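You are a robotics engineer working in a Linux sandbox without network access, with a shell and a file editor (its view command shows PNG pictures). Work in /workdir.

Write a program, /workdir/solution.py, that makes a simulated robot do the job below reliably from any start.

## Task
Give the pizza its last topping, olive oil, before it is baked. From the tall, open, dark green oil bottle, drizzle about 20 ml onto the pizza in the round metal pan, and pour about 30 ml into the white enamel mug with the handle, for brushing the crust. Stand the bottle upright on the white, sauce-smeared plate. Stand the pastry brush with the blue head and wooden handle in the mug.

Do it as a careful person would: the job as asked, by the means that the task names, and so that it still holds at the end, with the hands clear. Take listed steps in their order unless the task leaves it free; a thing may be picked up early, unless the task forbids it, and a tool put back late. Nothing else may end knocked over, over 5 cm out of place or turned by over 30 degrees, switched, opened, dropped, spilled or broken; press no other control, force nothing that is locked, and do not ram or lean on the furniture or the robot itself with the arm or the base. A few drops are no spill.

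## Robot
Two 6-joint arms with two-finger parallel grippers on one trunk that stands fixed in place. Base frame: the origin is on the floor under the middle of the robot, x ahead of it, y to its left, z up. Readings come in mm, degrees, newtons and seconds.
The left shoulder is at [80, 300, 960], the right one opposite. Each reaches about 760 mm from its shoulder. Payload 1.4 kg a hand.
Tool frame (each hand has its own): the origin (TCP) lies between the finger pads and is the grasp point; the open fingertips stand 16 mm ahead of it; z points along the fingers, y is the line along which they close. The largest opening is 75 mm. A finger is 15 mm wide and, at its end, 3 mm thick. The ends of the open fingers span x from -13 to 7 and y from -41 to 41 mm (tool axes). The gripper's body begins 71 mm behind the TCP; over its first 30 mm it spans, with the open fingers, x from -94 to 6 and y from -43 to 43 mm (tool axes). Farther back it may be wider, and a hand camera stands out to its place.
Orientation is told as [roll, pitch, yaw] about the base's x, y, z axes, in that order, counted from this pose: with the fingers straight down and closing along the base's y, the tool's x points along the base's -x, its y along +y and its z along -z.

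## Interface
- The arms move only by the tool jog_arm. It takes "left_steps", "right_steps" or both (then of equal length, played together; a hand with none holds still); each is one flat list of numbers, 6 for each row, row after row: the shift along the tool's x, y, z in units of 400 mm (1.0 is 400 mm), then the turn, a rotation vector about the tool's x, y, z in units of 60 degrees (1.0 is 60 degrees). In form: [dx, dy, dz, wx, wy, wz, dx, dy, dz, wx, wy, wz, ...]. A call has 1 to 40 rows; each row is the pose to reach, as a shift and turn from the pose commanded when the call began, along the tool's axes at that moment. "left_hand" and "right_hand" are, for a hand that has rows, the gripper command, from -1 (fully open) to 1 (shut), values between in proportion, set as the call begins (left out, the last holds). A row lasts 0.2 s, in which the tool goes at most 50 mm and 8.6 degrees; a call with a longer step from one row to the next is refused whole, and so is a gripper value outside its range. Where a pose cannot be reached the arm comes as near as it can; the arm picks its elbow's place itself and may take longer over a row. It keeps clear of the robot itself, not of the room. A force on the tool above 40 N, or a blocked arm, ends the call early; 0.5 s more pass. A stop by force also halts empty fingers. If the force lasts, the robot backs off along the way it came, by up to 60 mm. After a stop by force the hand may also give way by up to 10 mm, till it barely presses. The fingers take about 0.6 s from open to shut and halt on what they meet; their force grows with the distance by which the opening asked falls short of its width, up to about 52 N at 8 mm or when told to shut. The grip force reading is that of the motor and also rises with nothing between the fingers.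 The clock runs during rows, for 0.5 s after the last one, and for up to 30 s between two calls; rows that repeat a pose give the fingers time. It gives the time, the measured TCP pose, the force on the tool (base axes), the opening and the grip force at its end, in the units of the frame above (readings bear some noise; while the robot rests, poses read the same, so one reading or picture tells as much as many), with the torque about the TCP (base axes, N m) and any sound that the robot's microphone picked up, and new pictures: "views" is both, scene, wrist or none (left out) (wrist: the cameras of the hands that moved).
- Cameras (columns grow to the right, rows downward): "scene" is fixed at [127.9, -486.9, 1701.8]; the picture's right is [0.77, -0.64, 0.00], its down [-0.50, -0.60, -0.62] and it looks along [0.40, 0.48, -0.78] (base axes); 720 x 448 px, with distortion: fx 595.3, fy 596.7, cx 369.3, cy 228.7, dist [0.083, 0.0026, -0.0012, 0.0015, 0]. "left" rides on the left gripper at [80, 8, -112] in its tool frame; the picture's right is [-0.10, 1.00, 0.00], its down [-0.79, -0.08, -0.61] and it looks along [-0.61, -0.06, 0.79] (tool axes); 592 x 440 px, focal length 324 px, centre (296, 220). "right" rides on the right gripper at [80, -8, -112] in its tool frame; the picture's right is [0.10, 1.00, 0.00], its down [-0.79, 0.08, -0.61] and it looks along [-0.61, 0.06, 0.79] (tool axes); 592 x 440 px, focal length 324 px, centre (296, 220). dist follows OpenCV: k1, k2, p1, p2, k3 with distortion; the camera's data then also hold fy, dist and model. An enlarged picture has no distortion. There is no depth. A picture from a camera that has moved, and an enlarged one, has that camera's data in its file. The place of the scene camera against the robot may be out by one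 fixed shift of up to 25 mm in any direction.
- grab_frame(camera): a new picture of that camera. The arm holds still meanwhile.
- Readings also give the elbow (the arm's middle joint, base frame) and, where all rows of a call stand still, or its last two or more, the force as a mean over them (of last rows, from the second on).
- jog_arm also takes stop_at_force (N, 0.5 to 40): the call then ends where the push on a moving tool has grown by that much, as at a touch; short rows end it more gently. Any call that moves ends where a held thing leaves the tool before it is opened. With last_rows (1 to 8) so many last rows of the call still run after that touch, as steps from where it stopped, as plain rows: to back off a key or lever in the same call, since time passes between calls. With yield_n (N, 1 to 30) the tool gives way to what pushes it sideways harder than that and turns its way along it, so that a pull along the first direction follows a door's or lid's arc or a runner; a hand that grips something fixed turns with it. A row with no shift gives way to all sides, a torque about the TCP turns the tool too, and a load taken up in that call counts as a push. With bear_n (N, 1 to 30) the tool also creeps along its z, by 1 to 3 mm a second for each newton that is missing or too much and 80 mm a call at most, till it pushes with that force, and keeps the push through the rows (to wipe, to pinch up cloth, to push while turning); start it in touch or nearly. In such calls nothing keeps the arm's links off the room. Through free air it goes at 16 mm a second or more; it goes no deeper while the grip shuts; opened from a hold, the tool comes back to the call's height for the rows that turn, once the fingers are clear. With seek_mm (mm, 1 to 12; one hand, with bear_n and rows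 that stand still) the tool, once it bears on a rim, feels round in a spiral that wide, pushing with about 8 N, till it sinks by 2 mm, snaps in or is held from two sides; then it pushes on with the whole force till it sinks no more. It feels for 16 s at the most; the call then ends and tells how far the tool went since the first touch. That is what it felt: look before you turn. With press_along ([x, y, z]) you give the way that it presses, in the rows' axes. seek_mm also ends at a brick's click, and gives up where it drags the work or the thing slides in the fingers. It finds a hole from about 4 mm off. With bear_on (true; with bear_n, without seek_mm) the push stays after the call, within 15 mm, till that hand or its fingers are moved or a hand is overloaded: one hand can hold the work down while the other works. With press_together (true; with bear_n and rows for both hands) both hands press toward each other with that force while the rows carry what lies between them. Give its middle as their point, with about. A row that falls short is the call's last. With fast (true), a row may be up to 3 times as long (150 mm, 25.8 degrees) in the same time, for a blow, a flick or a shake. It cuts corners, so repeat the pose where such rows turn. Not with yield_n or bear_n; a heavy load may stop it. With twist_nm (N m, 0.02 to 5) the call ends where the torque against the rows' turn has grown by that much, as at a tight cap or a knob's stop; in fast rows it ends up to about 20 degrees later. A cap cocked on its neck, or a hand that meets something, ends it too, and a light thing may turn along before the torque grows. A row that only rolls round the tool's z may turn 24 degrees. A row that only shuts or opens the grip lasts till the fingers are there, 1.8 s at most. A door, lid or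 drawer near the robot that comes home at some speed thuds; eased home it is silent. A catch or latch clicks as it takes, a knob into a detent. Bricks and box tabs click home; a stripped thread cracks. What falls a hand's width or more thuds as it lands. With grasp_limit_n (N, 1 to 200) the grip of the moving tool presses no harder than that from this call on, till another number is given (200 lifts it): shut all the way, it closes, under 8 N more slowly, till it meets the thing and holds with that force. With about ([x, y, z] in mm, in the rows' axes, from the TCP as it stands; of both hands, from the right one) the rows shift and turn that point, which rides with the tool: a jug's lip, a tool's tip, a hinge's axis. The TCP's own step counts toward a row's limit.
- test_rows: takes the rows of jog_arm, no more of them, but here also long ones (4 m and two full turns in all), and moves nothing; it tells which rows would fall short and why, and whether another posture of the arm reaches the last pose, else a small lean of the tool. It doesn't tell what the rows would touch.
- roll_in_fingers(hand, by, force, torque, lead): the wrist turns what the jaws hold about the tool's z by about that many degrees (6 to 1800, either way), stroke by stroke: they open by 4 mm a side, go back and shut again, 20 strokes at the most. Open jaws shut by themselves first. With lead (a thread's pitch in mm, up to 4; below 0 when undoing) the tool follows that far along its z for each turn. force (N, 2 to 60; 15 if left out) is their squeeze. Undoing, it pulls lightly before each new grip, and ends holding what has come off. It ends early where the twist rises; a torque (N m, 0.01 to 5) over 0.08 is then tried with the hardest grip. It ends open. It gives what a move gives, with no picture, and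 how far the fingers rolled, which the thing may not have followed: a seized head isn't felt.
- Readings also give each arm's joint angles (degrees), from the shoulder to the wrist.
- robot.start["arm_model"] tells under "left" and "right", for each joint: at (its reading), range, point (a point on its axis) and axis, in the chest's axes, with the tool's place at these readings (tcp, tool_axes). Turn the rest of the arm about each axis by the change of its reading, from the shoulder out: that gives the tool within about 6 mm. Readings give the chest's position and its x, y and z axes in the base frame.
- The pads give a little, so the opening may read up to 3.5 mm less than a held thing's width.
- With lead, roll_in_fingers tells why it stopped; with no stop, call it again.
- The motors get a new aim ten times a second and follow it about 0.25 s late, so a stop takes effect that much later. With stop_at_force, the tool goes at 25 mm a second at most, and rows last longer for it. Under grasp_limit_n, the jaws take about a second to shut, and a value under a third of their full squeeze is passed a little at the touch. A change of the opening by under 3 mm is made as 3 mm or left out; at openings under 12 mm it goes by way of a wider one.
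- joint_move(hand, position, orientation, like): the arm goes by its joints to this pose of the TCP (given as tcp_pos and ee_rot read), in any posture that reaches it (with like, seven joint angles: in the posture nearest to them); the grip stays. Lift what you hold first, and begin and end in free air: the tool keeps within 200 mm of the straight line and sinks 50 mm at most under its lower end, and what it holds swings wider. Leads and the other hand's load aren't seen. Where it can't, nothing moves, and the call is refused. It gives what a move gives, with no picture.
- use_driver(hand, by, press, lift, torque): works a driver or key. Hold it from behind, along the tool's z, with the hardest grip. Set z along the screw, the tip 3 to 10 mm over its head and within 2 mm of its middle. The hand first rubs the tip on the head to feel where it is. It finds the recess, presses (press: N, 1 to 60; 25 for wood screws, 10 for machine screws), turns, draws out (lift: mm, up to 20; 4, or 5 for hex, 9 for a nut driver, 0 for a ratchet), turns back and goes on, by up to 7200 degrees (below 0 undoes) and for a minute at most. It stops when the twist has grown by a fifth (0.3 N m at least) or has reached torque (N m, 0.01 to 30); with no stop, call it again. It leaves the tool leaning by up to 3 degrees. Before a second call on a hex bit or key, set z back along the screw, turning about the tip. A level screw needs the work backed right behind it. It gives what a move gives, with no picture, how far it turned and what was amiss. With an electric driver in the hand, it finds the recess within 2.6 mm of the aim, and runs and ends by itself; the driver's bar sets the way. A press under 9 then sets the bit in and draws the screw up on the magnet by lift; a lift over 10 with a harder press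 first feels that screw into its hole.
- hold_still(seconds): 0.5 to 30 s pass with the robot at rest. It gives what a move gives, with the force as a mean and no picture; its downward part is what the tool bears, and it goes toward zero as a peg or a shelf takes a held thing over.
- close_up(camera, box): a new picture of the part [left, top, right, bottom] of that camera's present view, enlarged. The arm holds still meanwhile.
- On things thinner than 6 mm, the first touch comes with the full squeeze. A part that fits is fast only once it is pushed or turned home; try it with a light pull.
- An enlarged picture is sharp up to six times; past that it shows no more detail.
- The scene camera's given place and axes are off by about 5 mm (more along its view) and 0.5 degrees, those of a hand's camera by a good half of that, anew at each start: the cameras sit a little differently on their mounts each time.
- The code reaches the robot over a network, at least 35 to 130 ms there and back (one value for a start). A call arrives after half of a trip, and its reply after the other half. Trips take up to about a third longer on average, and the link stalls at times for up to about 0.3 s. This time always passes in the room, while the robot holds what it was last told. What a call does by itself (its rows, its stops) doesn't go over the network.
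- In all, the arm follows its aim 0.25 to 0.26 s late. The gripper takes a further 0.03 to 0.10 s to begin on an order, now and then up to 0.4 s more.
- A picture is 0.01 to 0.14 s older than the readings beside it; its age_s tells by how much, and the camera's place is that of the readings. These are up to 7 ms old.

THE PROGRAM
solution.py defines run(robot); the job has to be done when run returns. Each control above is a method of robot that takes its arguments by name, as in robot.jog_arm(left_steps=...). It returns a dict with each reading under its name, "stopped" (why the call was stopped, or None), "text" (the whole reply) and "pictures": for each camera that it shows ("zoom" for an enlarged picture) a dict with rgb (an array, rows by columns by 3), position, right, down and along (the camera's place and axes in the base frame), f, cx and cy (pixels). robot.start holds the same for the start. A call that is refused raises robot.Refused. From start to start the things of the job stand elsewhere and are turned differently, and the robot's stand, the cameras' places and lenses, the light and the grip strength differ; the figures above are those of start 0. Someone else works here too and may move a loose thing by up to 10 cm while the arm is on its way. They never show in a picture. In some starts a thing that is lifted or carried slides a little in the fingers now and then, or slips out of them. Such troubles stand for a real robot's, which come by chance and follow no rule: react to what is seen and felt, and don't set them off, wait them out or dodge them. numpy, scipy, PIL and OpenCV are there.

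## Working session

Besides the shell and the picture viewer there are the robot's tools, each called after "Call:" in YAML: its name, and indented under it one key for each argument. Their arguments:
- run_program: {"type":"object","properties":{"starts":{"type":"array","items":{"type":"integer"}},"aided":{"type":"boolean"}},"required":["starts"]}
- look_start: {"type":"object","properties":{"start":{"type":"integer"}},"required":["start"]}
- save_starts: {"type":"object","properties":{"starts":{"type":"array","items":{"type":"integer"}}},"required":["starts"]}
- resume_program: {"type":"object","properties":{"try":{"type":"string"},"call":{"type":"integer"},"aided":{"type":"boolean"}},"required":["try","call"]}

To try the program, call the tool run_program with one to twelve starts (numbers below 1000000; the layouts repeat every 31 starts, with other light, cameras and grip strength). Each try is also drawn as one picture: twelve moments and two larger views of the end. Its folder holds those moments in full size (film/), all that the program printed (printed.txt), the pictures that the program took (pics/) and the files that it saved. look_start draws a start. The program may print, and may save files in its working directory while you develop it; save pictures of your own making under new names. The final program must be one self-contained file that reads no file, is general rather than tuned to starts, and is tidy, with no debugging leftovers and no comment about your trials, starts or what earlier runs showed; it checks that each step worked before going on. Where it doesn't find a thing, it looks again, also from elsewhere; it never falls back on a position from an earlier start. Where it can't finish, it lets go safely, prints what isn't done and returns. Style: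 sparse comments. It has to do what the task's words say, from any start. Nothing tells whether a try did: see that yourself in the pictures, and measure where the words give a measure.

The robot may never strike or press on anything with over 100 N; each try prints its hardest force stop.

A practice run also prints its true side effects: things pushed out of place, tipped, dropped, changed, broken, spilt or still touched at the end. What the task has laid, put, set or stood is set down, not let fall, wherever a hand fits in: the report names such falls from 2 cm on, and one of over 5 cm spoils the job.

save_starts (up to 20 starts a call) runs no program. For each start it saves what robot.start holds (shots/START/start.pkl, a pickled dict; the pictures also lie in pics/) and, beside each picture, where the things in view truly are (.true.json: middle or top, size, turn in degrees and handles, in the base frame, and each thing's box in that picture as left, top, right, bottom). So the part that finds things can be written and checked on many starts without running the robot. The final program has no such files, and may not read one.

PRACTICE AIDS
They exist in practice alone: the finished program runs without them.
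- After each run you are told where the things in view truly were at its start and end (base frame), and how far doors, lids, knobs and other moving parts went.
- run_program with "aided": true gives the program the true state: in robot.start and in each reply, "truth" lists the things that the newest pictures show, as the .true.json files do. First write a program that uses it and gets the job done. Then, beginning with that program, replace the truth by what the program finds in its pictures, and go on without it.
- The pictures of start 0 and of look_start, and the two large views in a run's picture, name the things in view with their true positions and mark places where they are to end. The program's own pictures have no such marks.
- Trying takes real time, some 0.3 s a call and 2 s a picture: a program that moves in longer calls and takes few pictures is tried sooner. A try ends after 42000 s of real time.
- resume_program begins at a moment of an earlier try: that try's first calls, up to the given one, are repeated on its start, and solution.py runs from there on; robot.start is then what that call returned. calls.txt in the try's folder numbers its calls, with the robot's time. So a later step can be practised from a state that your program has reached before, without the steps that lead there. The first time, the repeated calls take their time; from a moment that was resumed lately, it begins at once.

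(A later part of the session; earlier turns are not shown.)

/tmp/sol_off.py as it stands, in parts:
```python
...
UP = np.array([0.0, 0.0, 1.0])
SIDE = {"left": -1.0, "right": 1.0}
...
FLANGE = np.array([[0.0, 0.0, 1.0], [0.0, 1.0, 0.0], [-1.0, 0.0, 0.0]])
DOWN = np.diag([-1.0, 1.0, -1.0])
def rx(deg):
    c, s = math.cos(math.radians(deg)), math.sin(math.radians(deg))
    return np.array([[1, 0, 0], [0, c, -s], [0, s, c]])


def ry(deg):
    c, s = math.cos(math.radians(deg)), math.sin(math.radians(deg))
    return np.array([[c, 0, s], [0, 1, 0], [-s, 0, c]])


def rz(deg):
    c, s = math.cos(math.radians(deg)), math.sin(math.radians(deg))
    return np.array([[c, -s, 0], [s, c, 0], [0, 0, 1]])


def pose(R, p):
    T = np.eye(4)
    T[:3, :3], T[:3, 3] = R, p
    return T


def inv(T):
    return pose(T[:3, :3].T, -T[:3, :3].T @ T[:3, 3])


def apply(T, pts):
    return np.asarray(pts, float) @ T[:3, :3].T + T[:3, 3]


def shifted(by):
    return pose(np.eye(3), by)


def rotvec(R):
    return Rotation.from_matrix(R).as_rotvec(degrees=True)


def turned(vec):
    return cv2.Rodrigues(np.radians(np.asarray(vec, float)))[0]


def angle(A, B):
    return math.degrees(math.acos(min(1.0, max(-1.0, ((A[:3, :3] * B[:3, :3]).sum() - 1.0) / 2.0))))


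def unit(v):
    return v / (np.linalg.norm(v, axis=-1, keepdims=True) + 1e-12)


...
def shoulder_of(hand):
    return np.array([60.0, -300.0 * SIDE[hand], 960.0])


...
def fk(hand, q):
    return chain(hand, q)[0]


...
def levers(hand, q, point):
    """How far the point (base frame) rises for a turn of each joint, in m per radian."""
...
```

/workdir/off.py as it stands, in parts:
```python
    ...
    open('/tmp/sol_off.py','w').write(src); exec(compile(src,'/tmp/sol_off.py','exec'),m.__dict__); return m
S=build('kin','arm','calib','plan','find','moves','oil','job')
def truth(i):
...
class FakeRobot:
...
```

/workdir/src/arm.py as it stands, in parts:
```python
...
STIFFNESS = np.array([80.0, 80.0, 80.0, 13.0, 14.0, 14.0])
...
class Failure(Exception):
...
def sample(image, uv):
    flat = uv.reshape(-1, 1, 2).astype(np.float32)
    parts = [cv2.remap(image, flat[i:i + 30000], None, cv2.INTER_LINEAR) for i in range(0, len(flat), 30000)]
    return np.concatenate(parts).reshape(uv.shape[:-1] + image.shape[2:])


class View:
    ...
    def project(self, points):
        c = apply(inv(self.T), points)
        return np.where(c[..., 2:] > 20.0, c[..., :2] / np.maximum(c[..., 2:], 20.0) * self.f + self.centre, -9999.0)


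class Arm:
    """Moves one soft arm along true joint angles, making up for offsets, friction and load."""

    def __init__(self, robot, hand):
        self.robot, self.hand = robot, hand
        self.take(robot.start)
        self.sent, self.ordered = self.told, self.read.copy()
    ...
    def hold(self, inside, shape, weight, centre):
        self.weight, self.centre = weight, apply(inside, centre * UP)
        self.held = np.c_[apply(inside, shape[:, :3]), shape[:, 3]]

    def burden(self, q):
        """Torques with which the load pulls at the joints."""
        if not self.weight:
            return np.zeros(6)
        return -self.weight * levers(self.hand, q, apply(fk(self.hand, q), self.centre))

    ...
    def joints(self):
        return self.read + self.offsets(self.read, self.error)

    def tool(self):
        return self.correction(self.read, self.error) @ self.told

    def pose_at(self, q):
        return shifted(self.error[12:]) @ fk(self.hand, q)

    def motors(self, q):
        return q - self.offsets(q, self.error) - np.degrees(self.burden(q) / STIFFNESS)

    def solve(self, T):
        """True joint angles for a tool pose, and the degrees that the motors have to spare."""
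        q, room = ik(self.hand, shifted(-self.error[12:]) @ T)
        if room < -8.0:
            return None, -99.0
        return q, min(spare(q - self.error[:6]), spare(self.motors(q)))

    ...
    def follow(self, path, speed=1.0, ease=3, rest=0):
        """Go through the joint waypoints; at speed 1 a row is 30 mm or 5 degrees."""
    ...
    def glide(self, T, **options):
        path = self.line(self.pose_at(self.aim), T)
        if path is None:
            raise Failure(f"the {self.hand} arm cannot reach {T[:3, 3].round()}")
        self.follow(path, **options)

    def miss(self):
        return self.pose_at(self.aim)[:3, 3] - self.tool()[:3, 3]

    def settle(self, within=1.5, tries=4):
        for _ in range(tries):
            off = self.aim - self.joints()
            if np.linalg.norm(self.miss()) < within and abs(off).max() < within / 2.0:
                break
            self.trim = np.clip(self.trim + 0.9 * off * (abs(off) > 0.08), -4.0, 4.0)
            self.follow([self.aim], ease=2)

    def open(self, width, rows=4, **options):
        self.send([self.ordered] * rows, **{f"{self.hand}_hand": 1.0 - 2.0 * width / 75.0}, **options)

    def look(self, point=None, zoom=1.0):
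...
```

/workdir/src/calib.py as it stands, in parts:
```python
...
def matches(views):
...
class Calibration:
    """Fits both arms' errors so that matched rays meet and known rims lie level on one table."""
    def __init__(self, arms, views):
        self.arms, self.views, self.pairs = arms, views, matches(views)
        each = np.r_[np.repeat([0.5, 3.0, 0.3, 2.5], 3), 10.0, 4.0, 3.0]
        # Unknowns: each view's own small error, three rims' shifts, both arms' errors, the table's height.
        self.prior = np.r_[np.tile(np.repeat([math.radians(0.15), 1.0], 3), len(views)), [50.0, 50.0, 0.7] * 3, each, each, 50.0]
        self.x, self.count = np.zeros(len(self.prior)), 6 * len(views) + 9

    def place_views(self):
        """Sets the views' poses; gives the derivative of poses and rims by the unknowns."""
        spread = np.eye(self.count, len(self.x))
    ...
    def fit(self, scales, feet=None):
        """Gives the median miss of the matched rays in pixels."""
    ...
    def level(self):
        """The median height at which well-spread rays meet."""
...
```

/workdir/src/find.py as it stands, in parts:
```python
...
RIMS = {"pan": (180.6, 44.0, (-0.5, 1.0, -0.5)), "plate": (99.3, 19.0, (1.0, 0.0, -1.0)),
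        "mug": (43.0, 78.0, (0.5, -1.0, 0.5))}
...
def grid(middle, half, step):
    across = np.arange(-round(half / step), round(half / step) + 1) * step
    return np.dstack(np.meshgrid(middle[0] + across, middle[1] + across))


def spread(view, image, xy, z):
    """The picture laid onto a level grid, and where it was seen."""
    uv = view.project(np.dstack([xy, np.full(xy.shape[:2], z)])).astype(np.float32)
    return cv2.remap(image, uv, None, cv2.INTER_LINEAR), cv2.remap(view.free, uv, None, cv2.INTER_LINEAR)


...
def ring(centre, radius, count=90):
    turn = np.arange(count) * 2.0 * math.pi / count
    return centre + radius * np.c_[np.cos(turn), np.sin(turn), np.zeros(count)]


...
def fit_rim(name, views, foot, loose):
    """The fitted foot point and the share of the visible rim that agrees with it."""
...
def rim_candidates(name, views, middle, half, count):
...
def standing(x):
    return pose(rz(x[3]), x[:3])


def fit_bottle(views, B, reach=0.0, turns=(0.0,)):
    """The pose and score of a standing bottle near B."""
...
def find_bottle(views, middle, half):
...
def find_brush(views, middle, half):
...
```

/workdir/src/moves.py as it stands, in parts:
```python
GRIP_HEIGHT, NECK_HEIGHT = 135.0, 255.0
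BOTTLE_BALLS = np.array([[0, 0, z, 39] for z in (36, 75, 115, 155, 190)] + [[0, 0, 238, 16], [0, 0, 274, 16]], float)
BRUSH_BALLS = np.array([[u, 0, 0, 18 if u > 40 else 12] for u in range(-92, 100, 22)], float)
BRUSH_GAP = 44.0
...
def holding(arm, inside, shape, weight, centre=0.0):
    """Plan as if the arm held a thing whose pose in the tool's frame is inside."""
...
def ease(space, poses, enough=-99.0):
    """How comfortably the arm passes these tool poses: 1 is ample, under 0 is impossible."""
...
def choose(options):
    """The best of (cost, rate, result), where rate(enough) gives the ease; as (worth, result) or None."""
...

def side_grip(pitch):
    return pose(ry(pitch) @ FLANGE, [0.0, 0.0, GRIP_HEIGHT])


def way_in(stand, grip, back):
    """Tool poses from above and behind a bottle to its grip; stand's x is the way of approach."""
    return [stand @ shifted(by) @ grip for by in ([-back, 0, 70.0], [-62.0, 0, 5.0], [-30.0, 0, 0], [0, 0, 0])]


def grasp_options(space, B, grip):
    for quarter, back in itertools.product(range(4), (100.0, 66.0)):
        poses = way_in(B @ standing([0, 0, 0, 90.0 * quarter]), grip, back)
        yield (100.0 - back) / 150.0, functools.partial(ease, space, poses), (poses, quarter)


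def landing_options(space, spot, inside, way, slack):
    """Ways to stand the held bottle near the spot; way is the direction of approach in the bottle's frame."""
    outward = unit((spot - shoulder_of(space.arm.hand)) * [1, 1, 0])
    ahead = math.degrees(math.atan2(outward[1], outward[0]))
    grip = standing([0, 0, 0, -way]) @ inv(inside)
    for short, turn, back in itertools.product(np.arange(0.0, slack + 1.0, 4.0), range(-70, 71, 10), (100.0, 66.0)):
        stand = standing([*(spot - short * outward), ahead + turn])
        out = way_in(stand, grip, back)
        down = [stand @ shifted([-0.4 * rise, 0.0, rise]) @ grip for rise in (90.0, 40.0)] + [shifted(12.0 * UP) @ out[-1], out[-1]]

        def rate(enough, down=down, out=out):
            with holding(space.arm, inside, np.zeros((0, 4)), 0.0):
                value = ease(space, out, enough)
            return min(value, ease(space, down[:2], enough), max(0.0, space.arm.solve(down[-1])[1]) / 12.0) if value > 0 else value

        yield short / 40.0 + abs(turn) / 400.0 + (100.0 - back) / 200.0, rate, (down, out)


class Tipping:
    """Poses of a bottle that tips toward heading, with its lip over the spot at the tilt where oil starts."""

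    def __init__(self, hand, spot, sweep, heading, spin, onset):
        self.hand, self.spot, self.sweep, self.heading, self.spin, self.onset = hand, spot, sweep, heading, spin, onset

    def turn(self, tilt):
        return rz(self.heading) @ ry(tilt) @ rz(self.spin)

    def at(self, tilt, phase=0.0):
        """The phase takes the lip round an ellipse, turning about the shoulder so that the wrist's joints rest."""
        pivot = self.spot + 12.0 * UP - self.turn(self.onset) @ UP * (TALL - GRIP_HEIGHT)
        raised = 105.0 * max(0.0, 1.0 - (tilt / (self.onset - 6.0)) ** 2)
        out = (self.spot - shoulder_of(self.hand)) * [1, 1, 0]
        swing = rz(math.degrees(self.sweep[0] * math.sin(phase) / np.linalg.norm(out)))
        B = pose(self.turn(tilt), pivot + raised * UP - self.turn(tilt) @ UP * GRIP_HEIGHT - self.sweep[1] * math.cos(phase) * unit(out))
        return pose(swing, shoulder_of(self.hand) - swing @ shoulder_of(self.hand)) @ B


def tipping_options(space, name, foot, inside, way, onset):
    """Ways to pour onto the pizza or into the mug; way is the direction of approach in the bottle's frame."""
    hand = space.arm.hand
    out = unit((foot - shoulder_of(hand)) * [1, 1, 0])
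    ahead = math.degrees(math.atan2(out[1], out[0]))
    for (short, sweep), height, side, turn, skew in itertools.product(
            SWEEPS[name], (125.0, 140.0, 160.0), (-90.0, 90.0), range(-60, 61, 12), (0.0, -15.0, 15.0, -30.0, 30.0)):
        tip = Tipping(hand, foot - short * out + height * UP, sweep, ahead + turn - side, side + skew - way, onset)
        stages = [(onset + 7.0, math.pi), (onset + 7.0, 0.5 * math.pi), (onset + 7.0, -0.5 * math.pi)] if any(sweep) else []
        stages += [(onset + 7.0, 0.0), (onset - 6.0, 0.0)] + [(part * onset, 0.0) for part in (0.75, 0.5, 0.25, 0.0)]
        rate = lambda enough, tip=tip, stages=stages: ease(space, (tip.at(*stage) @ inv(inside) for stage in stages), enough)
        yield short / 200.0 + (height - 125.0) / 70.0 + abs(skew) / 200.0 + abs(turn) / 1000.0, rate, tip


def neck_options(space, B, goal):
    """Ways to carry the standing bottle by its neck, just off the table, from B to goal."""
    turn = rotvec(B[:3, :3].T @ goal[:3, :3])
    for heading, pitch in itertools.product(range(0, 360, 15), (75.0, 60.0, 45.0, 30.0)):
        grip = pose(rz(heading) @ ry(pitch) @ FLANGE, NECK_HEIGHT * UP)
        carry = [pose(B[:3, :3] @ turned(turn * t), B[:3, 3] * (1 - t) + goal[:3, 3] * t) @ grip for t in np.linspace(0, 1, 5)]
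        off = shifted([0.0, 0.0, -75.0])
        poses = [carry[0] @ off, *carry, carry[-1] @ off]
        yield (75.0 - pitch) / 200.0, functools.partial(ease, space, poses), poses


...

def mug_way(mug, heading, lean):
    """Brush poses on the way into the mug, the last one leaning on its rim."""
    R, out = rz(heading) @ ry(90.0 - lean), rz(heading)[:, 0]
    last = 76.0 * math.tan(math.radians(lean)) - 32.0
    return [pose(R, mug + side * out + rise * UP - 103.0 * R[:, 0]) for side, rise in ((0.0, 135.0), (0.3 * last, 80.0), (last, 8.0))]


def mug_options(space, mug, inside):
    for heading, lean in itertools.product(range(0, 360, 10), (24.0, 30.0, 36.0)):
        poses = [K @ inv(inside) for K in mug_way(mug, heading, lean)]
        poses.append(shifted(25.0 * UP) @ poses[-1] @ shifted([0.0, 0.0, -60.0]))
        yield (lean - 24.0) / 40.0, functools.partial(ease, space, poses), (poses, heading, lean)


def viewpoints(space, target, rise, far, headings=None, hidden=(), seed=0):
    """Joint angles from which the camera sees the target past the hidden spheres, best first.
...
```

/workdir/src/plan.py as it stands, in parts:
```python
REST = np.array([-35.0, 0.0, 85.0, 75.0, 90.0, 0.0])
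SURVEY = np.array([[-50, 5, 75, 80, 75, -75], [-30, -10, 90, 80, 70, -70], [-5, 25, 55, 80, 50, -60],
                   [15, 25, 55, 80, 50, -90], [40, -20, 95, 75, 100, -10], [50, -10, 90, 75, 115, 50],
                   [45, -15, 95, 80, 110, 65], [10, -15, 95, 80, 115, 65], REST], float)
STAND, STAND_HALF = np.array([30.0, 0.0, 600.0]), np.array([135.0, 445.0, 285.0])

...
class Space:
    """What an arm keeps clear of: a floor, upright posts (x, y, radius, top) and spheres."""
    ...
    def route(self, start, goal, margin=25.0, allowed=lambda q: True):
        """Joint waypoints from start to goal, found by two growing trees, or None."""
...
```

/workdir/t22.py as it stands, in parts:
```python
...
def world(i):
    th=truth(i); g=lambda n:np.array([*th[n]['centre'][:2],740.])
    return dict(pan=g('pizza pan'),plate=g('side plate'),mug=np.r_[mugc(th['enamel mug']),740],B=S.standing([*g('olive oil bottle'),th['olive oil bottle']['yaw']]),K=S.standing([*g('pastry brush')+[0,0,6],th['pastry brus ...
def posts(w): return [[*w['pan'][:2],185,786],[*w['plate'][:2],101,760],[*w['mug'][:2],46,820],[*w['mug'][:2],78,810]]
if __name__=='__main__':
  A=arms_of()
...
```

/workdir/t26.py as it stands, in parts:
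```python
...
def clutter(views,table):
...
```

View /workdir/v/a.png

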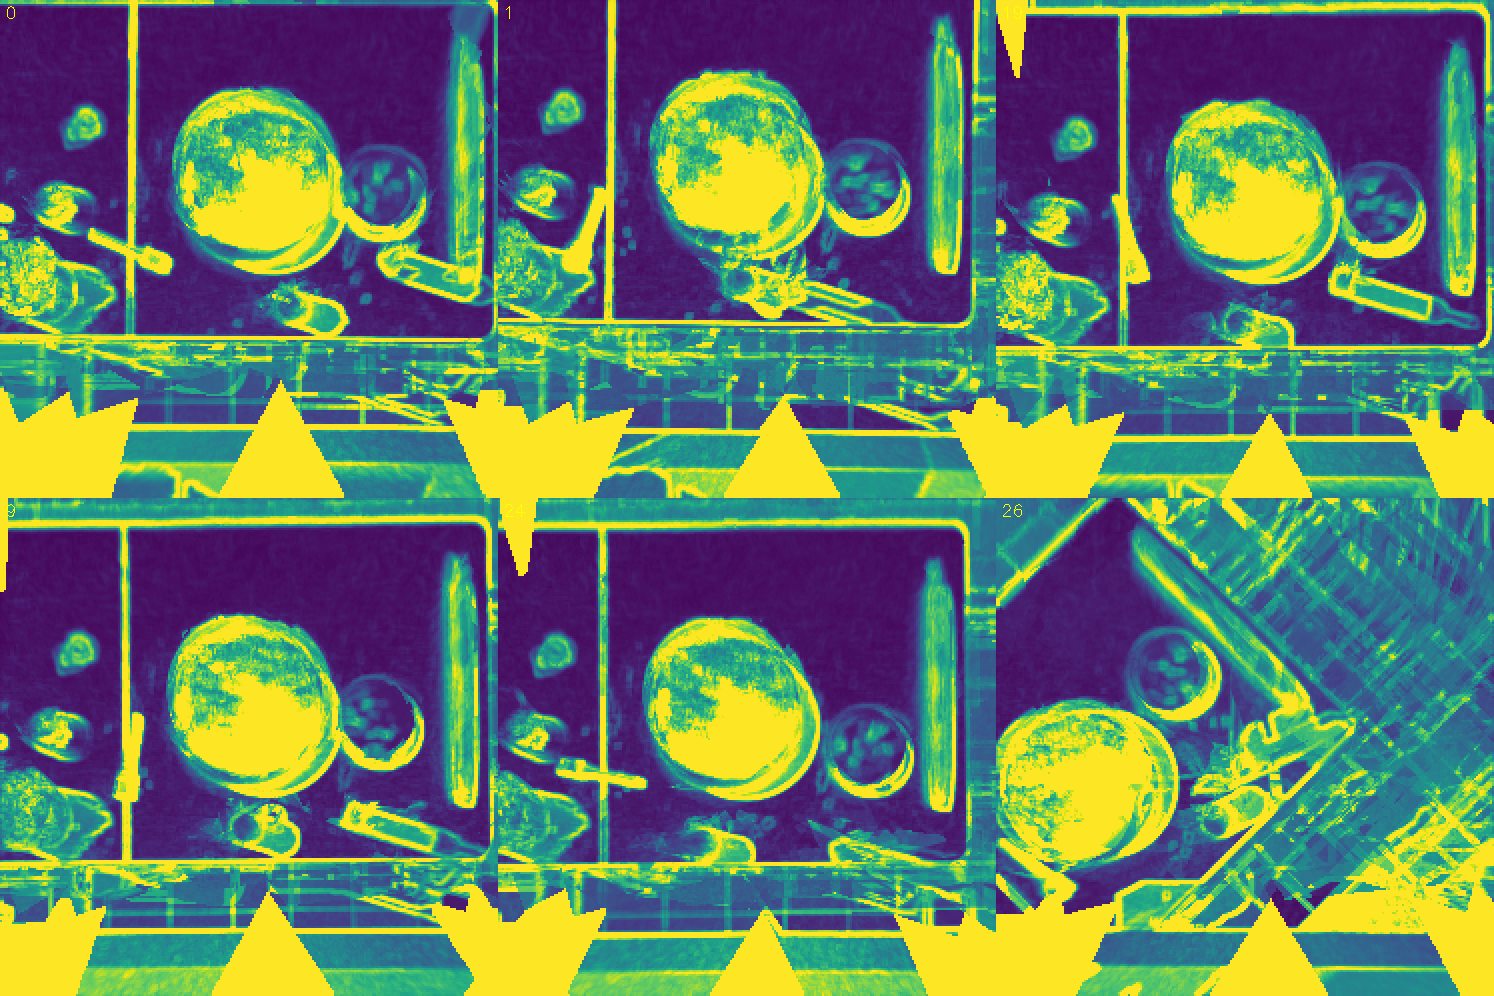

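```bash
cd /workdir; cat >> src/find.py <<'E'


def clutter_map(views, middle, half):
    """A function that gives 0 for places on the bare table and up to 1 elsewhere."""
    xy, layers = grid(middle, half, 5.0), []
    for view in views:
        log, free = spread(view, cv2.GaussianBlur(view.log, (0, 0), 1.0), xy, middle[2])
        near = np.linalg.norm(xy - view.T[:2, 3], axis=2) < 2.5 * (view.T[2, 3] - middle[2])
        seen = near & (cv2.erode(free, np.ones((3, 3))) > 0.99)
        if seen.sum() > 500:
            odd = log - np.median(log[seen & (log.min(2) >= np.median(log.min(2)[seen]))], axis=0)
            edges = np.linalg.norm(cv2.morphologyEx(log, cv2.MORPH_GRADIENT, np.ones((3, 3))), axis=2)
            layers.append(np.where(seen, np.minimum(1.0, edges + np.ptp(odd, axis=2) + 0.15 * abs(odd.mean(2))), np.nan))
    bare = 1.0 - np.ma.median(np.ma.masked_invalid(layers), axis=0).filled(1.0).astype(np.float32)
    return lambda points: 1.0 - sample(bare, (points[..., :2] - xy[0, 0]) / 5.0)
E
python - <<'E'
s=open('/workdir/src/moves.py').read()
a=s.index('def grasp_options'); b=s.index('class Tipping')
s=s[:a]+'''def grasp_options(space, B, grip):
    for quarter, back in itertools.product(range(4), (100.0, 66.0)):
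        face = standing([0, 0, 0, 90.0 * quarter])
        steps = way_in(face, grip, back)
        yield (100.0 - back) / 150.0, functools.partial(ease, space, [B @ step for step in steps]), (steps, face)


def landing_options(space, spot, inside):
    """Ways to stand the held bottle near the spot and to draw the hand back."""
    outward = unit((spot - shoulder_of(space.arm.hand)) * [1, 1, 0])
    ahead = math.degrees(math.atan2(outward[1], outward[0]))
    for short, turn, back in itertools.product(np.arange(0.0, 29.0, 4.0), range(-70, 71, 10), (100.0, 66.0)):
        stand = standing([*(spot - short * outward), ahead + turn])
        out = way_in(stand, inv(inside), back)
        down = [stand @ shifted([-0.4 * rise, 0.0, rise]) @ inv(inside) for rise in (90.0, 40.0)]
        down += [shifted(12.0 * UP) @ out[-1], out[-1]]

        def rate(enough, down=down, out=out):
            with holding(space.arm, inside, np.zeros((0, 4)), 0.0):
                value = ease(space, out, enough)
            return min(value, ease(space, down[:2], enough), space.arm.solve(down[-1])[1] / 12.0) if value > 0 else value

        yield short / 40.0 + abs(turn) / 400.0 + (100.0 - back) / 200.0, rate, (down, out)


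'''+s[b:]
s=s.replace('''def tipping_options(space, name, foot, inside, way, onset):
    """Ways to pour onto the pizza or into the mug; way is the direction of approach in the bottle's frame."""''','''def tipping_options(space, name, foot, inside, onset):
    """Ways to pour onto the pizza or into the mug."""''').replace('side + skew - way','side + skew')
a=s.index('def neck_options'); b=s.index('def mug_way')
s=s[:a]+'''def neck_grips():
    for heading, pitch in itertools.product(range(0, 360, 15), (75.0, 60.0, 45.0, 30.0)):
        grip = pose(rz(heading) @ ry(pitch) @ FLANGE, NECK_HEIGHT * UP)
        yield (75.0 - pitch) / 200.0, [grip @ shifted(-back * UP) for back in (100.0, 60.0, 0.0)]


def brush_grips(places, leans, rolls):
    """Steps, in the brush's frame, to grips on its handle that have the fingertips at the table."""
    for along, lean, roll, flip in itertools.product(places, leans, rolls, (0.0, 180.0)):
        R = rx(roll) @ ry(lean) @ rz(flip) @ DOWN
        tips = np.array([[-9.0, 0.0, 16.0], [4.0, 0.0, 16.0]]) @ R.T
        grip = pose(R, [along, 0.0, 8.0 * abs(math.sin(math.radians(roll))) - 6.0] - tips[tips[:, 2].argmin()])
        steps = [shifted(0.5 * back * (UP - R[:, 2])) @ grip for back in (90.0, 35.0, 0.0)]
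        yield abs(along - places[0]) / 200.0 + abs(lean) / 150.0 + abs(roll) / 50.0, steps


def carry_options(space, start, goal, grips):
    """Ways to take a thing at start, carry it just off the table and leave it at goal."""
    turn = rotvec(start[:3, :3].T @ goal[:3, :3])
    way = [pose(start[:3, :3] @ turned(turn * t), start[:3, 3] * (1 - t) + goal[:3, 3] * t) for t in np.linspace(0, 1, 4)]
    for cost, steps in grips:
        poses = [start @ steps[0], *(T @ steps[-1] for T in way), goal @ steps[0]]
        yield cost, functools.partial(ease, space, poses), steps


'''+s[b:]
s=s.replace('''def side_grip(pitch):''','''def worth(choice):
    return choice[0] if choice else -1.0


def side_grip(pitch):''')
open('/workdir/src/moves.py','w').write(s)
a=open('/workdir/src/arm.py').read()
a=a.replace('''self.centre, -9999.0)

''','''self.centre, -9999.0)

    def hide(self, spheres, depth):
        """Leave out what spheres nearer than this depth cover."""
        for uv, z, r in zip(self.project(spheres[:, :3]), apply(inv(self.T), spheres[:, :3])[:, 2], spheres[:, 3]):
            if 60.0 < z < depth and abs(uv).max() < 5000.0:
                cv2.circle(self.free, (int(uv[0]), int(uv[1])), int(r * self.f / z), 0.0, -1)

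''',1)
a=a.replace('''    def burden(self, q):''','''    def weigh(self):
        """Take the load from how far the joints sag."""
        give = levers(self.hand, self.aim, apply(fk(self.hand, self.aim), self.centre)) / STIFFNESS
        self.weight = max(0.0, float(np.radians(self.ordered - self.lead - self.read) @ give / (give @ give)))
        self.trim = np.zeros(6)

    def burden(self, q):''',1)
open('/workdir/src/arm.py','w').write(a)
E
cat > src/bench.py <<'E'


HIGH, LOW = 80.0, 38.0
MIDDLE, HALF = (560.0, 100.0), 620.0
THINGS = ("pan", "plate", "mug", "bottle", "brush")
POSTS = (("pan", 185.0, 46.0), ("plate", 101.0, 20.0), ("mug", 46.0, 80.0), ("mug", 78.0, 70.0),
         ("bottle", 39.0, 205.0), ("bottle", 16.0, 290.0))
# For each thing: the height to look at, and the camera's wished rise and distance.
SIGHTS = {"pan": (44.0, (50.0, 12.0), (480.0, 60.0)), "plate": (15.0, (45.0, 12.0), (400.0, 70.0)),
          "mug": (70.0, (50.0, 12.0), (340.0, 60.0)), "bottle": (140.0, (22.0, 9.0), (450.0, 50.0)),
          "brush": (5.0, (60.0, 12.0), (380.0, 60.0))}


class Bench:
    """Both arms, and the poses of the things that stand on the table."""

    def __init__(self, robot):
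        self.arms = [Arm(robot, hand) for hand in SIDE]
        self.table, self.at, self.clutter = None, {}, None

    def other(self, arm):
        return self.arms[arm is self.arms[0]]

    def space(self, arm, floor=HIGH, without=(), alone=False, also=(), gap=None):
        posts = [[*self.at[name][:2, 3], radius, self.table + top] for name, radius, top in POSTS
                 if name in self.at and name not in without]
        other = self.other(arm)
        spheres = [np.reshape(also, (-1, 4))] + ([] if alone else [other.spheres(other.aim)])
        return Space(arm, self.table + floor, posts, np.vstack(spheres), gap)

    def travel(self, arm, goal):
        """Go through free air to these joint angles; a held bottle stays upright."""
        other, loaded = self.other(arm), arm.weight > 2.0
        axis = unit(arm.held[-1, :3] - arm.held[0, :3]) if loaded else None
        upright = lambda q: not loaded or fk(arm.hand, q)[2, :3] @ axis > 0.93
        path = self.space(arm).route(arm.aim, goal, allowed=upright)
        if path is None and not len(other.held) and abs(other.aim - REST).max() > 1.0:
            self.travel(other, REST)
            path = self.space(arm).route(arm.aim, goal, allowed=upright)
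        if path is None:
            raise Failure(f"no free way for the {arm.hand} arm")
        arm.follow(path, speed=0.7 if loaded else 1.0, rest=1)

    def watch(self, eye, target, rise, far, headings=None, busy=(), seed=0):
        """Bring a camera to see the target, clear of the joint angles (busy) that the other arm will have."""
        other = self.other(eye)
        taken = [other.spheres(q) for q in busy] or [other.spheres(other.aim)]
        hidden = [sphere for sphere in taken[-1] if np.linalg.norm(sphere[:3] - target) > sphere[3] + 25.0]
        if "bottle" in self.at and np.linalg.norm((self.at["bottle"][:3, 3] - target)[:2]) > 60.0:
            hidden += list(np.c_[apply(self.at["bottle"], BOTTLE_BALLS[:, :3]), BOTTLE_BALLS[:, 3] + 20.0])
        space = self.space(eye, also=np.vstack(taken))
        for q in itertools.islice(viewpoints(space, target, rise, far, headings, hidden, seed), 0, 12, 3):
            path = self.space(eye).route(eye.aim, q)
            if path:
                eye.follow(path, rest=1)
                return True
        return False

    def picture(self, eye, target, zoom=1.0):
        view, other = eye.look(target, zoom), self.other(eye)
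        view.hide(other.spheres(other.aim), apply(inv(view.T), target)[2])
        return view

    def sight(self, name):
        return np.array([*self.at[name][:2, 3], self.table + SIGHTS[name][0]])

    def recognise(self, name, views, half, middle=None):
        """The thing's pose within half (mm) of the middle, or else of its last place; None if it is not seen."""
        middle = np.array([*(self.at[name][:2, 3] if middle is None else middle), self.table])
        if name == "brush":
            found, score = find_brush(views, middle, half)
            return found if score > 0.2 else None
        if name == "bottle":
            near = half < 30.0
            found, score = fit_bottle(views, self.at[name], half, (-8.0, 0.0, 8.0)) if near else find_bottle(views, middle, half)
            return found if score > 0.28 else None
        feet = [foot for foot, _ in rim_candidates(name, views, middle, half, 3)] + [middle] * (half < 30.0)
        foot, share = max((fit_rim(name, views, foot, 0.5) for foot in feet), key=lambda fit: fit[1])
        return shifted(foot) if share > 0.42 else None

    def round_of_views(self, arms, poses, go):
        views = []
        for arm, q in itertools.product(arms, poses):
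            go(arm, q)
            views.append(arm.look())
        return views

    def survey(self):
        """Look over the table, calibrate both arms on what they see and find the things."""
        for arm in self.arms:
            rise(arm, 1085.0)
        for arm in sorted(self.arms, key=lambda arm: -abs(arm.told[1, 3])):
            arm.follow([REST])
        views = []
        for poses in (SURVEY, SURVEY_AGAIN):
            views += self.round_of_views(self.arms, poses, lambda arm, q: arm.follow([q], rest=1))
            self.table = calibrate(self.arms, views, MIDDLE, HALF)
            for arm in self.arms:
                arm.aim = arm.joints()
            found = {name: self.recognise(name, views, HALF, MIDDLE) for name in THINGS}
            self.at = {name: T for name, T in found.items() if T is not None}
            if len(self.at) == len(THINGS):
                self.clutter = clutter_map(views, np.array([*MIDDLE, self.table]), HALF)
                return
        raise Failure("did not find the " + ", ".join(name for name in THINGS if name not in self.at))

    def locate(self, name):
        """Find a thing anew near its last place, from more and more sides."""
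        views, target = [], self.sight(name)
        eyes = sorted((arm for arm in self.arms if not len(arm.held)), key=lambda arm: np.linalg.norm(shoulder_of(arm.hand) - target))
        _, up, far = SIGHTS[name]
        for n in range(6):
            eye = eyes[n % len(eyes)]
            wish = ([n * 137.0], 45.0) if views else None
            if self.watch(eye, target, up, (far[0] + 30.0 + 15.0 * n, far[1]), wish, seed=n):
                views.append(self.picture(eye, target))
                found = self.recognise(name, views[-3:], 140.0 + 30.0 * n) if len(views) > (name == "bottle") else None
                if found is not None:
                    self.at[name] = found
                    return
        raise Failure(f"lost sight of the {name}")

    def still_there(self, name, eyes, planned, within):
        """Look again; keeps what is seen and tells whether the plan still holds."""
        found = self.recognise(name, [self.picture(eye, self.sight(name)) for eye in eyes], 12.0)
        if found is None or np.linalg.norm((found - planned)[:2, 3]) > within or angle(found, planned) > 12.0:
            return False
        self.at[name] = found
        return True

    def reach(self, arm, name, steps, gap=75.0):
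        """Go through the steps (tool poses in the thing's frame), looking before each; False if the thing has moved."""
        planned, other = self.at[name], self.other(arm)
        goals = [arm.solve(planned @ step)[0] for step in steps]
        eyes = [arm]
        if name == "bottle":
            ahead = (planned @ steps[-1])[:3, 2]
            sides = [math.degrees(math.atan2(ahead[1], ahead[0])) + turn for turn in (-75.0, 75.0)]
            if abs(arm.aim - REST).max() > 1.0:
                self.travel(arm, REST)
            eyes += [other] * self.watch(other, self.sight(name), *SIGHTS[name][1:], (sides, 25.0), goals)
        self.travel(arm, goals[0])
        for k, step in enumerate(steps[1:]):
            if not self.still_there(name, eyes, planned, 14.0):
                self.withdraw(arm, [planned @ back for back in steps[:k + 1]])
                self.locate(name)
                return False
            if gap < 75.0 and k == len(steps) - 2:
                arm.open(gap)
            arm.glide(self.at[name] @ step, speed=0.4)
            if name == "bottle" or k < len(steps) - 2:
                arm.settle()
        return True

    def withdraw(self, arm, poses):
        """Back along the poses from the last to the first, keeping the offset that the tool has from the last."""
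        offset = arm.pose_at(arm.aim) @ inv(poses[-1])
        path = [arm.solve(offset @ T)[0] for T in poses[-2::-1]]
        if path and all(q is not None for q in path):
            arm.follow(path, speed=0.5)
E
cat >> src/calib.py <<'E'


def calibrate(arms, views, middle, half):
    """Sets the arms' errors and the views' poses; gives the table's height."""
    calibration = Calibration(arms, views)
    if len(calibration.pairs) < len(views) // 2:
        raise Failure("the hand cameras show too little")
    calibration.fit((30, 15, 8, 4, 2, 1, 1, 0.6, 0.6, 0.6))
    start = np.array([*middle, calibration.level() - 8.0])
    fits = {name: fit_rim(name, views, rim_candidates(name, views, start, half, 1)[0][0], 20.0) for name in RIMS}
    feet = {name: foot for name, (foot, share) in fits.items() if share > 0.3}
    if not feet:
        return start[2]
    table = np.median([foot[2] for foot in feet.values()])
    calibration.fit((3, 2, 2, 1, 1, 1, 0.7, 0.7, 0.7, 0.7), {name: np.r_[foot[:2], table] for name, foot in feet.items()})
    return table + calibration.x[-1]
E
python - <<'E'
s=open('/workdir/src/calib.py').read()
s=s.replace('''        self.arms, self.views, self.pairs = arms, views, matches(views)
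''','''        self.arms, self.views = arms, views
''').replace('''6 * len(views) + 9

''','''6 * len(views) + 9
        self.pairs = matches(views)

''',1)
open('/workdir/src/calib.py','w').write(s)
p=open('/workdir/src/plan.py').read()
p=p.replace('''STAND, STAND_HALF''','''SURVEY_AGAIN = np.vstack([(SURVEY[:-2] + SURVEY[1:-1]) / 2.0, REST])
STAND, STAND_HALF''',1)
open('/workdir/src/plan.py','w').write(p)
E
cat > src/job.py <<'E'


BOTTLE_WEIGHT, BOTTLE_CENTRE, PLATE_WELL = 8.9, 108.0, 9.0
NOTHING = np.zeros((0, 4))


class Job(Bench):
    def __init__(self, robot):
        super().__init__(robot)
        # The arm with the bottle, the bottle's pose in its tool (x is the way of approach), and its turn to the labels.
        self.holder, self.inside, self.labels = None, None, None

    def grasp(self, arm, narrowest, widest):
        arm.open(0.0, rows=6)
        if narrowest < arm.gap < widest:
            return True
        arm.open(75.0)
        return False

    def lift_bottle(self, arm, inside, by):
        del self.at["bottle"]
        arm.aim = arm.joints()
        arm.hold(inside, BOTTLE_BALLS, BOTTLE_WEIGHT, BOTTLE_CENTRE)
        arm.glide(shifted(by * UP) @ arm.pose_at(arm.aim), speed=0.25, ease=6)
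        arm.weigh()

    def stand_bottle(self, arm, inside, T):
        """Lower the bottle until it stands, near the tool pose T, hand its weight over and let go."""
        arm.glide(shifted(9.0 * UP) @ T, speed=0.3)
        arm.settle()
        for depth in np.arange(-3.0, 34.0, 4.0):
            arm.glide(shifted(-depth * UP) @ T, speed=0.2, ease=2)
            if arm.miss()[2] < -6.0:
                break
        else:
            raise Failure("found nothing under the bottle")
        T = shifted((arm.tool()[2, 3] - T[2, 3]) * UP) @ T
        arm.hold(inside, NOTHING, 0.0, 0.0)
        arm.glide(T, speed=0.2, ease=6)
        arm.settle(tries=2)
        self.at["bottle"] = arm.tool() @ inside
        arm.open(75.0, rows=5)

    def later_worth(self, arm, grip):
        """How well both pours and the landing go with this grip."""
        space = self.space(arm, LOW, ["bottle"], alone=True)
        with holding(arm, inv(grip), BOTTLE_BALLS, BOTTLE_WEIGHT, BOTTLE_CENTRE):
            value = worth(choose(landing_options(space, apply(self.at["plate"], PLATE_WELL * UP), inv(grip)))) + 0.15
            for name in ("pan", "mug"):
                if value > -0.5:
                    value = min(value, worth(choose(tipping_options(space, name, self.at[name][:3, 3], inv(grip), 84.0))) + 0.3)
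        return value

    def take_bottle(self):
        for attempt in range(7):
            grips = [(arm, side_grip(pitch)) for arm in self.arms for pitch in (12.0, 16.0, 20.0, 23.0)]
            grips = [(arm, grip, value) for arm, grip in grips for value in [self.later_worth(arm, grip)] if value > -0.5]
            if not grips:
                raise Failure("no arm reaches the pizza, the mug and the plate with the bottle")

            def best_grasp(B):
                found = [(choose(grasp_options(self.space(arm, LOW, ["bottle"], alone=True), B, grip)), arm, grip, value)
                         for arm, grip, value in grips]
                return max(((min(worth(way), value) + 0.1 * (worth(way) + value), arm, grip, way) for way, arm, grip, value in found),
                           key=lambda option: option[0])

            value, arm, grip, way = best_grasp(self.at["bottle"])
            if (way is None or way[0] < 0.15) and attempt < 4 and self.shift_bottle(lambda B: best_grasp(B)[0]):
                continue
            if way is None:
                break
            steps, face = way[1]
            if self.reach(arm, "bottle", steps):
                if self.grasp(arm, 55.0, 67.0):
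                    self.holder, self.inside, self.labels = arm, inv(grip), inv(face)
                    self.lift_bottle(arm, self.inside, 100.0)
                    return
                self.withdraw(arm, steps_at(self.at["bottle"], steps))
                self.locate("bottle")
        raise Failure("could not take the bottle")

    def free_places(self, name, outline, moves):
        """(cost, pose) of places for a thing, by the clutter under its outline where it does not lie already."""
        start = self.at[name]
        posts = np.array([[*self.at[other][:2, 3], radius] for other, radius, _ in POSTS if other != name and other in self.at])
        for dx, dy, turn in moves:
            goal = shifted([dx, dy, 0.0]) @ start @ standing([0, 0, 0, turn])
            points = apply(goal, outline)
            if (np.linalg.norm(points[:, None, :2] - posts[:, :2], axis=2) > posts[:, 2]).all():
                new = np.linalg.norm(points[:, None] - apply(start, outline), axis=2).min(1) > 8.0
                yield 1.5 * (self.clutter(points) * new).mean() + math.hypot(dx, dy) / 500.0 + abs(turn) / 600.0, goal

    def shift(self, name, places, grips, benefit, gap):
        """Take a thing that lies badly for its use, and choose a better place: (arm, steps, goal), or None."""
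        start, options = self.at[name], []
        for arm in self.arms:
            space = self.space(arm, LOW, [name], alone=True, gap=gap)
            usable = [(cost, steps) for cost, steps in grips if ease(space, steps_at(start, steps)) > 0.0]
            for cost, goal in places if usable else ():
                carry = functools.cache(functools.partial(lambda *what: choose(carry_options(*what)), space, start, goal, usable))
                rate = lambda enough, carry=carry, goal=goal: min(worth(carry()), benefit(goal)) if worth(carry()) > enough else -1.0
                options.append((cost, rate, (arm, carry, goal)))
        best = choose(options)
        return best and (best[1][0], best[1][1]()[1], best[1][2])

    def shift_bottle(self, benefit):
        outline = np.vstack([ring(np.zeros(3), radius, 6 * k + 1) for k, radius in enumerate((0.0, 16.0, 32.0, 48.0))])
        moves = itertools.product(range(-60, 121, 30), range(-120, 121, 30), (0.0, -22.0, 22.0, -45.0, 45.0))
        plan = self.shift("bottle", list(self.free_places("bottle", outline, moves)), list(neck_grips()), benefit, None)
        if not plan:
            return False
        arm, steps, goal = plan
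        if self.reach(arm, "bottle", steps):
            if self.grasp(arm, 20.0, 34.0):
                self.lift_bottle(arm, inv(steps[-1]), 18.0)
                arm.glide(shifted(18.0 * UP) @ goal @ steps[-1], speed=0.3)
                self.stand_bottle(arm, inv(steps[-1]), goal @ steps[-1])
            self.withdraw(arm, steps_at(self.at["bottle"], steps))
        return True

    def hover(self, arm, name, plan):
        """Bring a held thing to the first of the tool poses that plan() gives, with the other camera on the vessel."""
        eye = self.other(arm)
        for _ in range(4):
            planned, way = self.at[name], plan()
            if way is None:
                raise Failure(f"the {name} is out of reach")
            goals = [arm.solve(T)[0] for T in way[1][0]]
            watching = self.watch(eye, self.sight(name), *SIGHTS[name][1:], None, goals[::-1])
            self.travel(arm, goals[0])
            if not watching:
                self.locate(name)
            if self.still_there(name, [eye], planned, 15.0):
                return plan()[1] if np.linalg.norm((self.at[name] - planned)[:2, 3]) > 4.0 else way[1]
            self.locate(name)
        raise Failure(f"the {name} does not stay in its place")

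    def put_bottle(self):
        arm = self.holder
        plan = lambda: choose(landing_options(self.space(arm, LOW, alone=True), apply(self.at["plate"], PLATE_WELL * UP), self.inside))
        down, out = self.hover(arm, "plate", plan)
        arm.follow([arm.solve(T)[0] for T in down[:2]], speed=0.4)
        self.stand_bottle(arm, self.inside, down[-1])
        self.at["bottle"] = self.at["bottle"] @ self.labels
        self.holder = None
        self.withdraw(arm, out)

    def take_brush(self):
        """Gives the arm that holds the brush and the brush's pose in its tool."""
        for attempt in range(7):
            options = []
            for arm in self.arms:
                spaces = self.space(arm, LOW, alone=True, gap=BRUSH_GAP), self.space(arm, LOW, alone=True)
                for cost, steps in brush_grips((-58.0, -25.0), (0.0, -15.0, 15.0, -30.0, -42.0), (0.0, -14.0, 14.0)):
                    into = functools.cache(functools.partial(
                        lambda *what: worth(choose(mug_options(*what))), spaces[1], self.at["mug"][:3, 3], inv(steps[-1])))
                    options.append((cost, spaces[0], into, (arm, steps)))

            def best_grasp(K):
                def rate(space, into, steps, enough):
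                    value = ease(space, steps_at(K, steps), enough)
                    return min(value, into()) if value > 0.0 else value
                return choose((cost, functools.partial(rate, space, into, way[1]), way) for cost, space, into, way in options)

            way = best_grasp(self.at["brush"])
            if worth(way) < 0.05 and attempt < 5 and self.shift_brush(lambda K: worth(best_grasp(K))):
                continue
            if way is None:
                break
            arm, steps = way[1]
            if self.pick_brush(arm, steps):
                arm.glide(shifted(35.0 * UP) @ self.at.pop("brush") @ steps[0], speed=0.5)
                return arm, inv(steps[-1])
        raise Failure("could not take the brush")

    def pick_brush(self, arm, steps):
        if not self.reach(arm, "brush", steps, BRUSH_GAP):
            return False
        for depth in np.arange(4.0, 21.0, 4.0):
            arm.glide(shifted(-depth * UP) @ self.at["brush"] @ steps[-1], speed=0.2, ease=2)
            if arm.miss()[2] < -4.0:
                break
        if self.grasp(arm, 8.0, 24.0):
            arm.hold(inv(steps[-1]), BRUSH_BALLS, 0.0, 0.0)
            return True
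        self.withdraw(arm, steps_at(self.at["brush"], steps))
        self.locate("brush")
        return False

    def shift_brush(self, benefit):
        outline = np.array([[u, v, 0.0] for u in range(-110, 111, 10) for v in (-24, -12, 0, 12, 24)])
        moves = itertools.product(range(-180, 61, 30), range(-90, 91, 30), range(-90, 91, 30))
        grips = list(brush_grips((15.0, -15.0), range(-45, 46, 15), range(-30, 31, 15)))
        plan = self.shift("brush", list(self.free_places("brush", outline, moves)), grips, benefit, BRUSH_GAP)
        if not plan:
            return False
        arm, steps, goal = plan
        if self.pick_brush(arm, steps):
            for T, rise in ((self.at["brush"], 22.0), (goal, 22.0), (goal, -2.0)):
                arm.glide(shifted(rise * UP) @ T @ steps[-1], speed=0.4)
            self.at["brush"] = goal
            arm.hold(np.eye(4), NOTHING, 0.0, 0.0)
            arm.open(BRUSH_GAP)
            self.withdraw(arm, steps_at(goal, steps))
            arm.open(75.0)
        return True

    def put_brush(self):
        arm, inside = self.take_brush()

        def plan():
            with holding(arm, inside, NOTHING, 0.0):
                return choose(mug_options(self.space(arm, LOW, alone=True), self.at["mug"][:3, 3], inside))

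        poses, _ = self.hover(arm, "mug", plan)
        arm.glide(poses[0])
        arm.settle()
        arm.glide(poses[1], speed=0.4)
        arm.settle()
        arm.glide(poses[2], speed=0.3)
        arm.settle(2.5, 2)
        arm.hold(inside, NOTHING, 0.0, 0.0)
        arm.open(50.0, rows=6)
        arm.glide(poses[3], speed=0.4)
E
python - <<'E'
s=open('/workdir/src/moves.py').read()
s=s.replace('(poses, heading, lean)','(poses, lean)')
s=s.replace('''def side_grip(pitch):''','''def steps_at(T, steps):
    return [T @ step for step in steps]


def side_grip(pitch):''').replace('[B @ step for step in steps]','steps_at(B, steps)')
open('/workdir/src/moves.py','w').write(s)
o=open('/workdir/off.py').read()
o=o.replace("'moves','oil','job'","'moves','oil','bench','job'")
open('/workdir/off.py','w').write(o)
E
cat > t27.py <<'E'
"""Kinematic dry run of the job with true poses."""
from t22 import *
import traceback
class Dry:
    def __init__(s,i,w):
        s.w=w; J=s.J=S.Job(FakeRobot(0)); J.table=740.; s.ev=[]; s.low=99; s.t=0
        J.at=dict(pan=S.shifted(w['pan']),plate=S.shifted(w['plate']),mug=S.shifted(w['mug']),bottle=w['B'],brush=w['K'])
        J.clutter=lambda p:np.zeros(len(p))
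        J.recognise=lambda n,v,h,m=None:J.at[n]
        J.picture=lambda *a,**k:None
        for a in J.arms:
            a.aim=S.REST.copy(); a.ordered=a.motors(a.aim)
            def send(orders,a=a,**k):
                a.ordered=orders[-1]; s.t+=.6+.2*len(orders)
                if f'{a.hand}_hand' in k:
                    g=(1-k[f'{a.hand}_hand'])*37.5; z=a.pose_at(a.aim)[2,3]
                    a.gap=g if g>1 else 15 if z<800 else 61 if z<930 else 27
            a.send=send; a.joints=lambda a=a:a.aim; a.tool=lambda a=a:a.pose_at(a.aim); a.weigh=lambda:None; a.settle=lambda *x,**k:None
            a.miss=lambda:np.array([0,0,-9.])
        for n in ('shift_bottle','shift_brush','watch','reach'):
            def wrap(*x,f=getattr(J,n),n=n,**k):
                b=dict(J.at); t=time.time(); r=f(*x,**k)
                if n[0]=='s': m=n[6:]; s.ev.append(f"{n}:{r} {(J.at[m]-b[m])[:2,3].round()} {S.angle(J.at[m],b[m]):.0f} t{time.time()-t:.0f}")
                elif n=='reach':
                    T=x[2][-1]; s.ev.append(f"{x[0].hand[0]}@{T[:3,3].round()[[0,2]]} p{np.degrees(np.arcsin(-T[2,2])):.0f}")
                elif not r: s.ev.append('NOWATCH')
                return r
            setattr(J,n,wrap)
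if __name__=='__main__':
  rng=np.random.default_rng(int(sys.argv[1]))
  for i in [int(a) for a in sys.argv[2:]] or range(31):
    w=world(i)
    if int(sys.argv[1]):
        k=rng.choice(['B','K','K','B','mug','plate'])
        for _ in range(100):
            d=S.rz(rng.uniform(0,360))[:,0]*rng.uniform(50,100); n=S.shifted(d)@w[k] if k in 'BK' else w[k]+d
            R=dict(B=45,K=60,mug=60,plate=100,pan=182); P=lambda v:v[:2,3] if v.ndim==2 else v[:2]
            if all(np.linalg.norm(P(n)-P(w[o]))>R[k]+R[o] for o in R if o!=k) and (i==26 or P(n)[0]>w['pan'][0]-360): w[k]=n; print(k,d[:2].round(),end=' '); break
    D=Dry(i,w); t=time.time()
    try:
        D.J.take_bottle(); D.J.put_bottle(); D.J.put_brush(); [D.J.travel(a,S.REST) for a in D.J.arms]; r='ok'
    except S.Failure as e: r='FAIL '+str(e)
    print(i,r,*D.ev,'sim %.0f cpu %.0f'%(D.t,time.time()-t),sep=' | ',flush=True)
E
timeout 550 python t27.py 0
```

```text
0 | ok | r@[  0. 135.] p23 | l@[-49.  11.] p76 | sim 100 cpu 4
1 | ok | r@[  0. 135.] p23 | l@[15. 12.] p69 | shift_brush:True [0. 0.] 60 t4 | l@[-58.  12.] p70 | sim 130 cpu 9
2 | ok | r@[  0. 135.] p16 | l@[-67.  10.] p90 | sim 114 cpu 3
3 | ok | r@[  0. 135.] p23 | l@[-58.  10.] p75 | sim 105 cpu 4
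4 | ok | r@[  0. 135.] p23 | l@[15. 10.] p75 | shift_brush:True [-60.   0.] 30 t2 | l@[-49.  10.] p90 | sim 125 cpu 6
5 | ok | r@[  0. 135.] p23 | l@[15. 10.] p75 | shift_brush:True [-60. -30.] 30 t2 | l@[-49.  10.] p90 | sim 136 cpu 6
6 | ok | r@[  0. 135.] p23 | l@[15. 10.] p75 | shift_brush:True [-60.   0.] 90 t3 | l@[-67.  10.] p90 | sim 138 cpu 8
7 | ok | r@[  0. 135.] p23 | l@[15. 12.] p69 | shift_brush:True [0. 0.] 60 t3 | l@[-67.  11.] p76 | sim 126 cpu 7
8 | ok | r@[  0. 135.] p12 | l@[-16.  11.] p76 | sim 105 cpu 4
9 | ok | r@[  0. 135.] p23 | l@[24. 10.] p90 | shift_brush:True [0. 0.] 60 t1 | l@[-67.  10.] p90 | sim 134 cpu 6
10 | FAIL the left arm cannot reach [590. 341. 881.] | r@[  0. 135.] p23 | l@[-67.  10.] p90 | sim 68 cpu 7
11 | ok | r@[  0. 135.] p23 | l@[15. 10.] p75 | shift_brush:True [-30.   0.] 90 t3 | l@[-67.  10.] p90 | sim 147 cpu 7
12 | ok | r@[  0. 135.] p23 | l@[-49.  10.] p90 | sim 115 cpu 4
13 | ok | r@[  0. 135.] p16 | l@[15. 10.] p75 | shift_brush:True [0. 0.] 60 t1 | l@[-49.  10.] p90 | sim 134 cpu 4
14 | ok | r@[  0. 135.] p23 | l@[-58.  10.] p75 | sim 100 cpu 4
15 | ok | r@[  0. 135.] p20 | l@[-67.  10.] p90 | sim 105 cpu 4
16 | FAIL the left arm cannot reach [583. 431. 881.] | r@[  0. 135.] p23 | l@[20. 10.] p60 | shift_brush:True [-90.   0.] 60 t3 | l@[-49.  11.] p76 | sim 88 cpu 7
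17 | ok | r@[  0. 135.] p23 | l@[15. 12.] p69 | shift_brush:True [-30.   0.] 60 t3 | l@[-58.  12.] p70 | sim 133 cpu 7
18 | ok | r@[  0. 135.] p23 | l@[-67.  10.] p90 | sim 108 cpu 6
19 | ok | r@[  0. 135.] p23 | l@[15. 10.] p75 | shift_brush:True [-60.   0.] 90 t3 | l@[-67.  10.] p90 | sim 136 cpu 8
20 | FAIL the left arm cannot reach [ 402. -282. 1013.] | l@[  0. 255.] p30 | sim 19 cpu 11
21 | ok | r@[  0. 135.] p23 | l@[-67.  10.] p90 | sim 111 cpu 5
22 | ok | r@[  0. 135.] p23 | l@[-49.  10.] p90 | sim 98 cpu 3
23 | ok | r@[  0. 135.] p16 | l@[-49.  11.] p76 | sim 107 cpu 3
24 | ok | l@[  0. 135.] p23 | l@[-67.  10.] p90 | sim 104 cpu 8
25 | ok | r@[  0. 135.] p23 | l@[15. 10.] p75 | shift_brush:True [-30.   0.] 60 t2 | l@[-67.  10.] p90 | sim 141 cpu 9
26 | ok | l@[  0. 135.] p23 | l@[15. 12.] p57 | shift_brush:True [0. 0.] 0 t4 | l@[15. 12.] p57 | shift_brush:True [0. 0.] 0 t4 | l@[15. 12.] p57 | shift_brush:True [0. 0.] 0 t3 | l@[15. 12.] p57 | shift_brush:True [0. 0.] 0 t4 | l@[15. 12.] p57 | shift_brush:True [0. 0.] 0 t4 | l@[-49.  11.] p76 | sim 197 cpu 26
27 | ok | r@[  0. 135.] p20 | l@[-58.  12.] p70 | sim 101 cpu 4
28 | ok | r@[  0. 135.] p23 | l@[15. 10.] p75 | shift_brush:True [0. 0.] 60 t1 | l@[-67.  10.] p90 | sim 134 cpu 7
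29 | ok | l@[  0. 255.] p30 | shift_bottle:True [-0.  0.] 22 t7 | r@[  0. 135.] p23 | l@[-67.  10.] p90 | sim 138 cpu 13
30 | ok | r@[  0. 135.] p23 | l@[-67.  10.] p90 | sim 112 cpu 7
```

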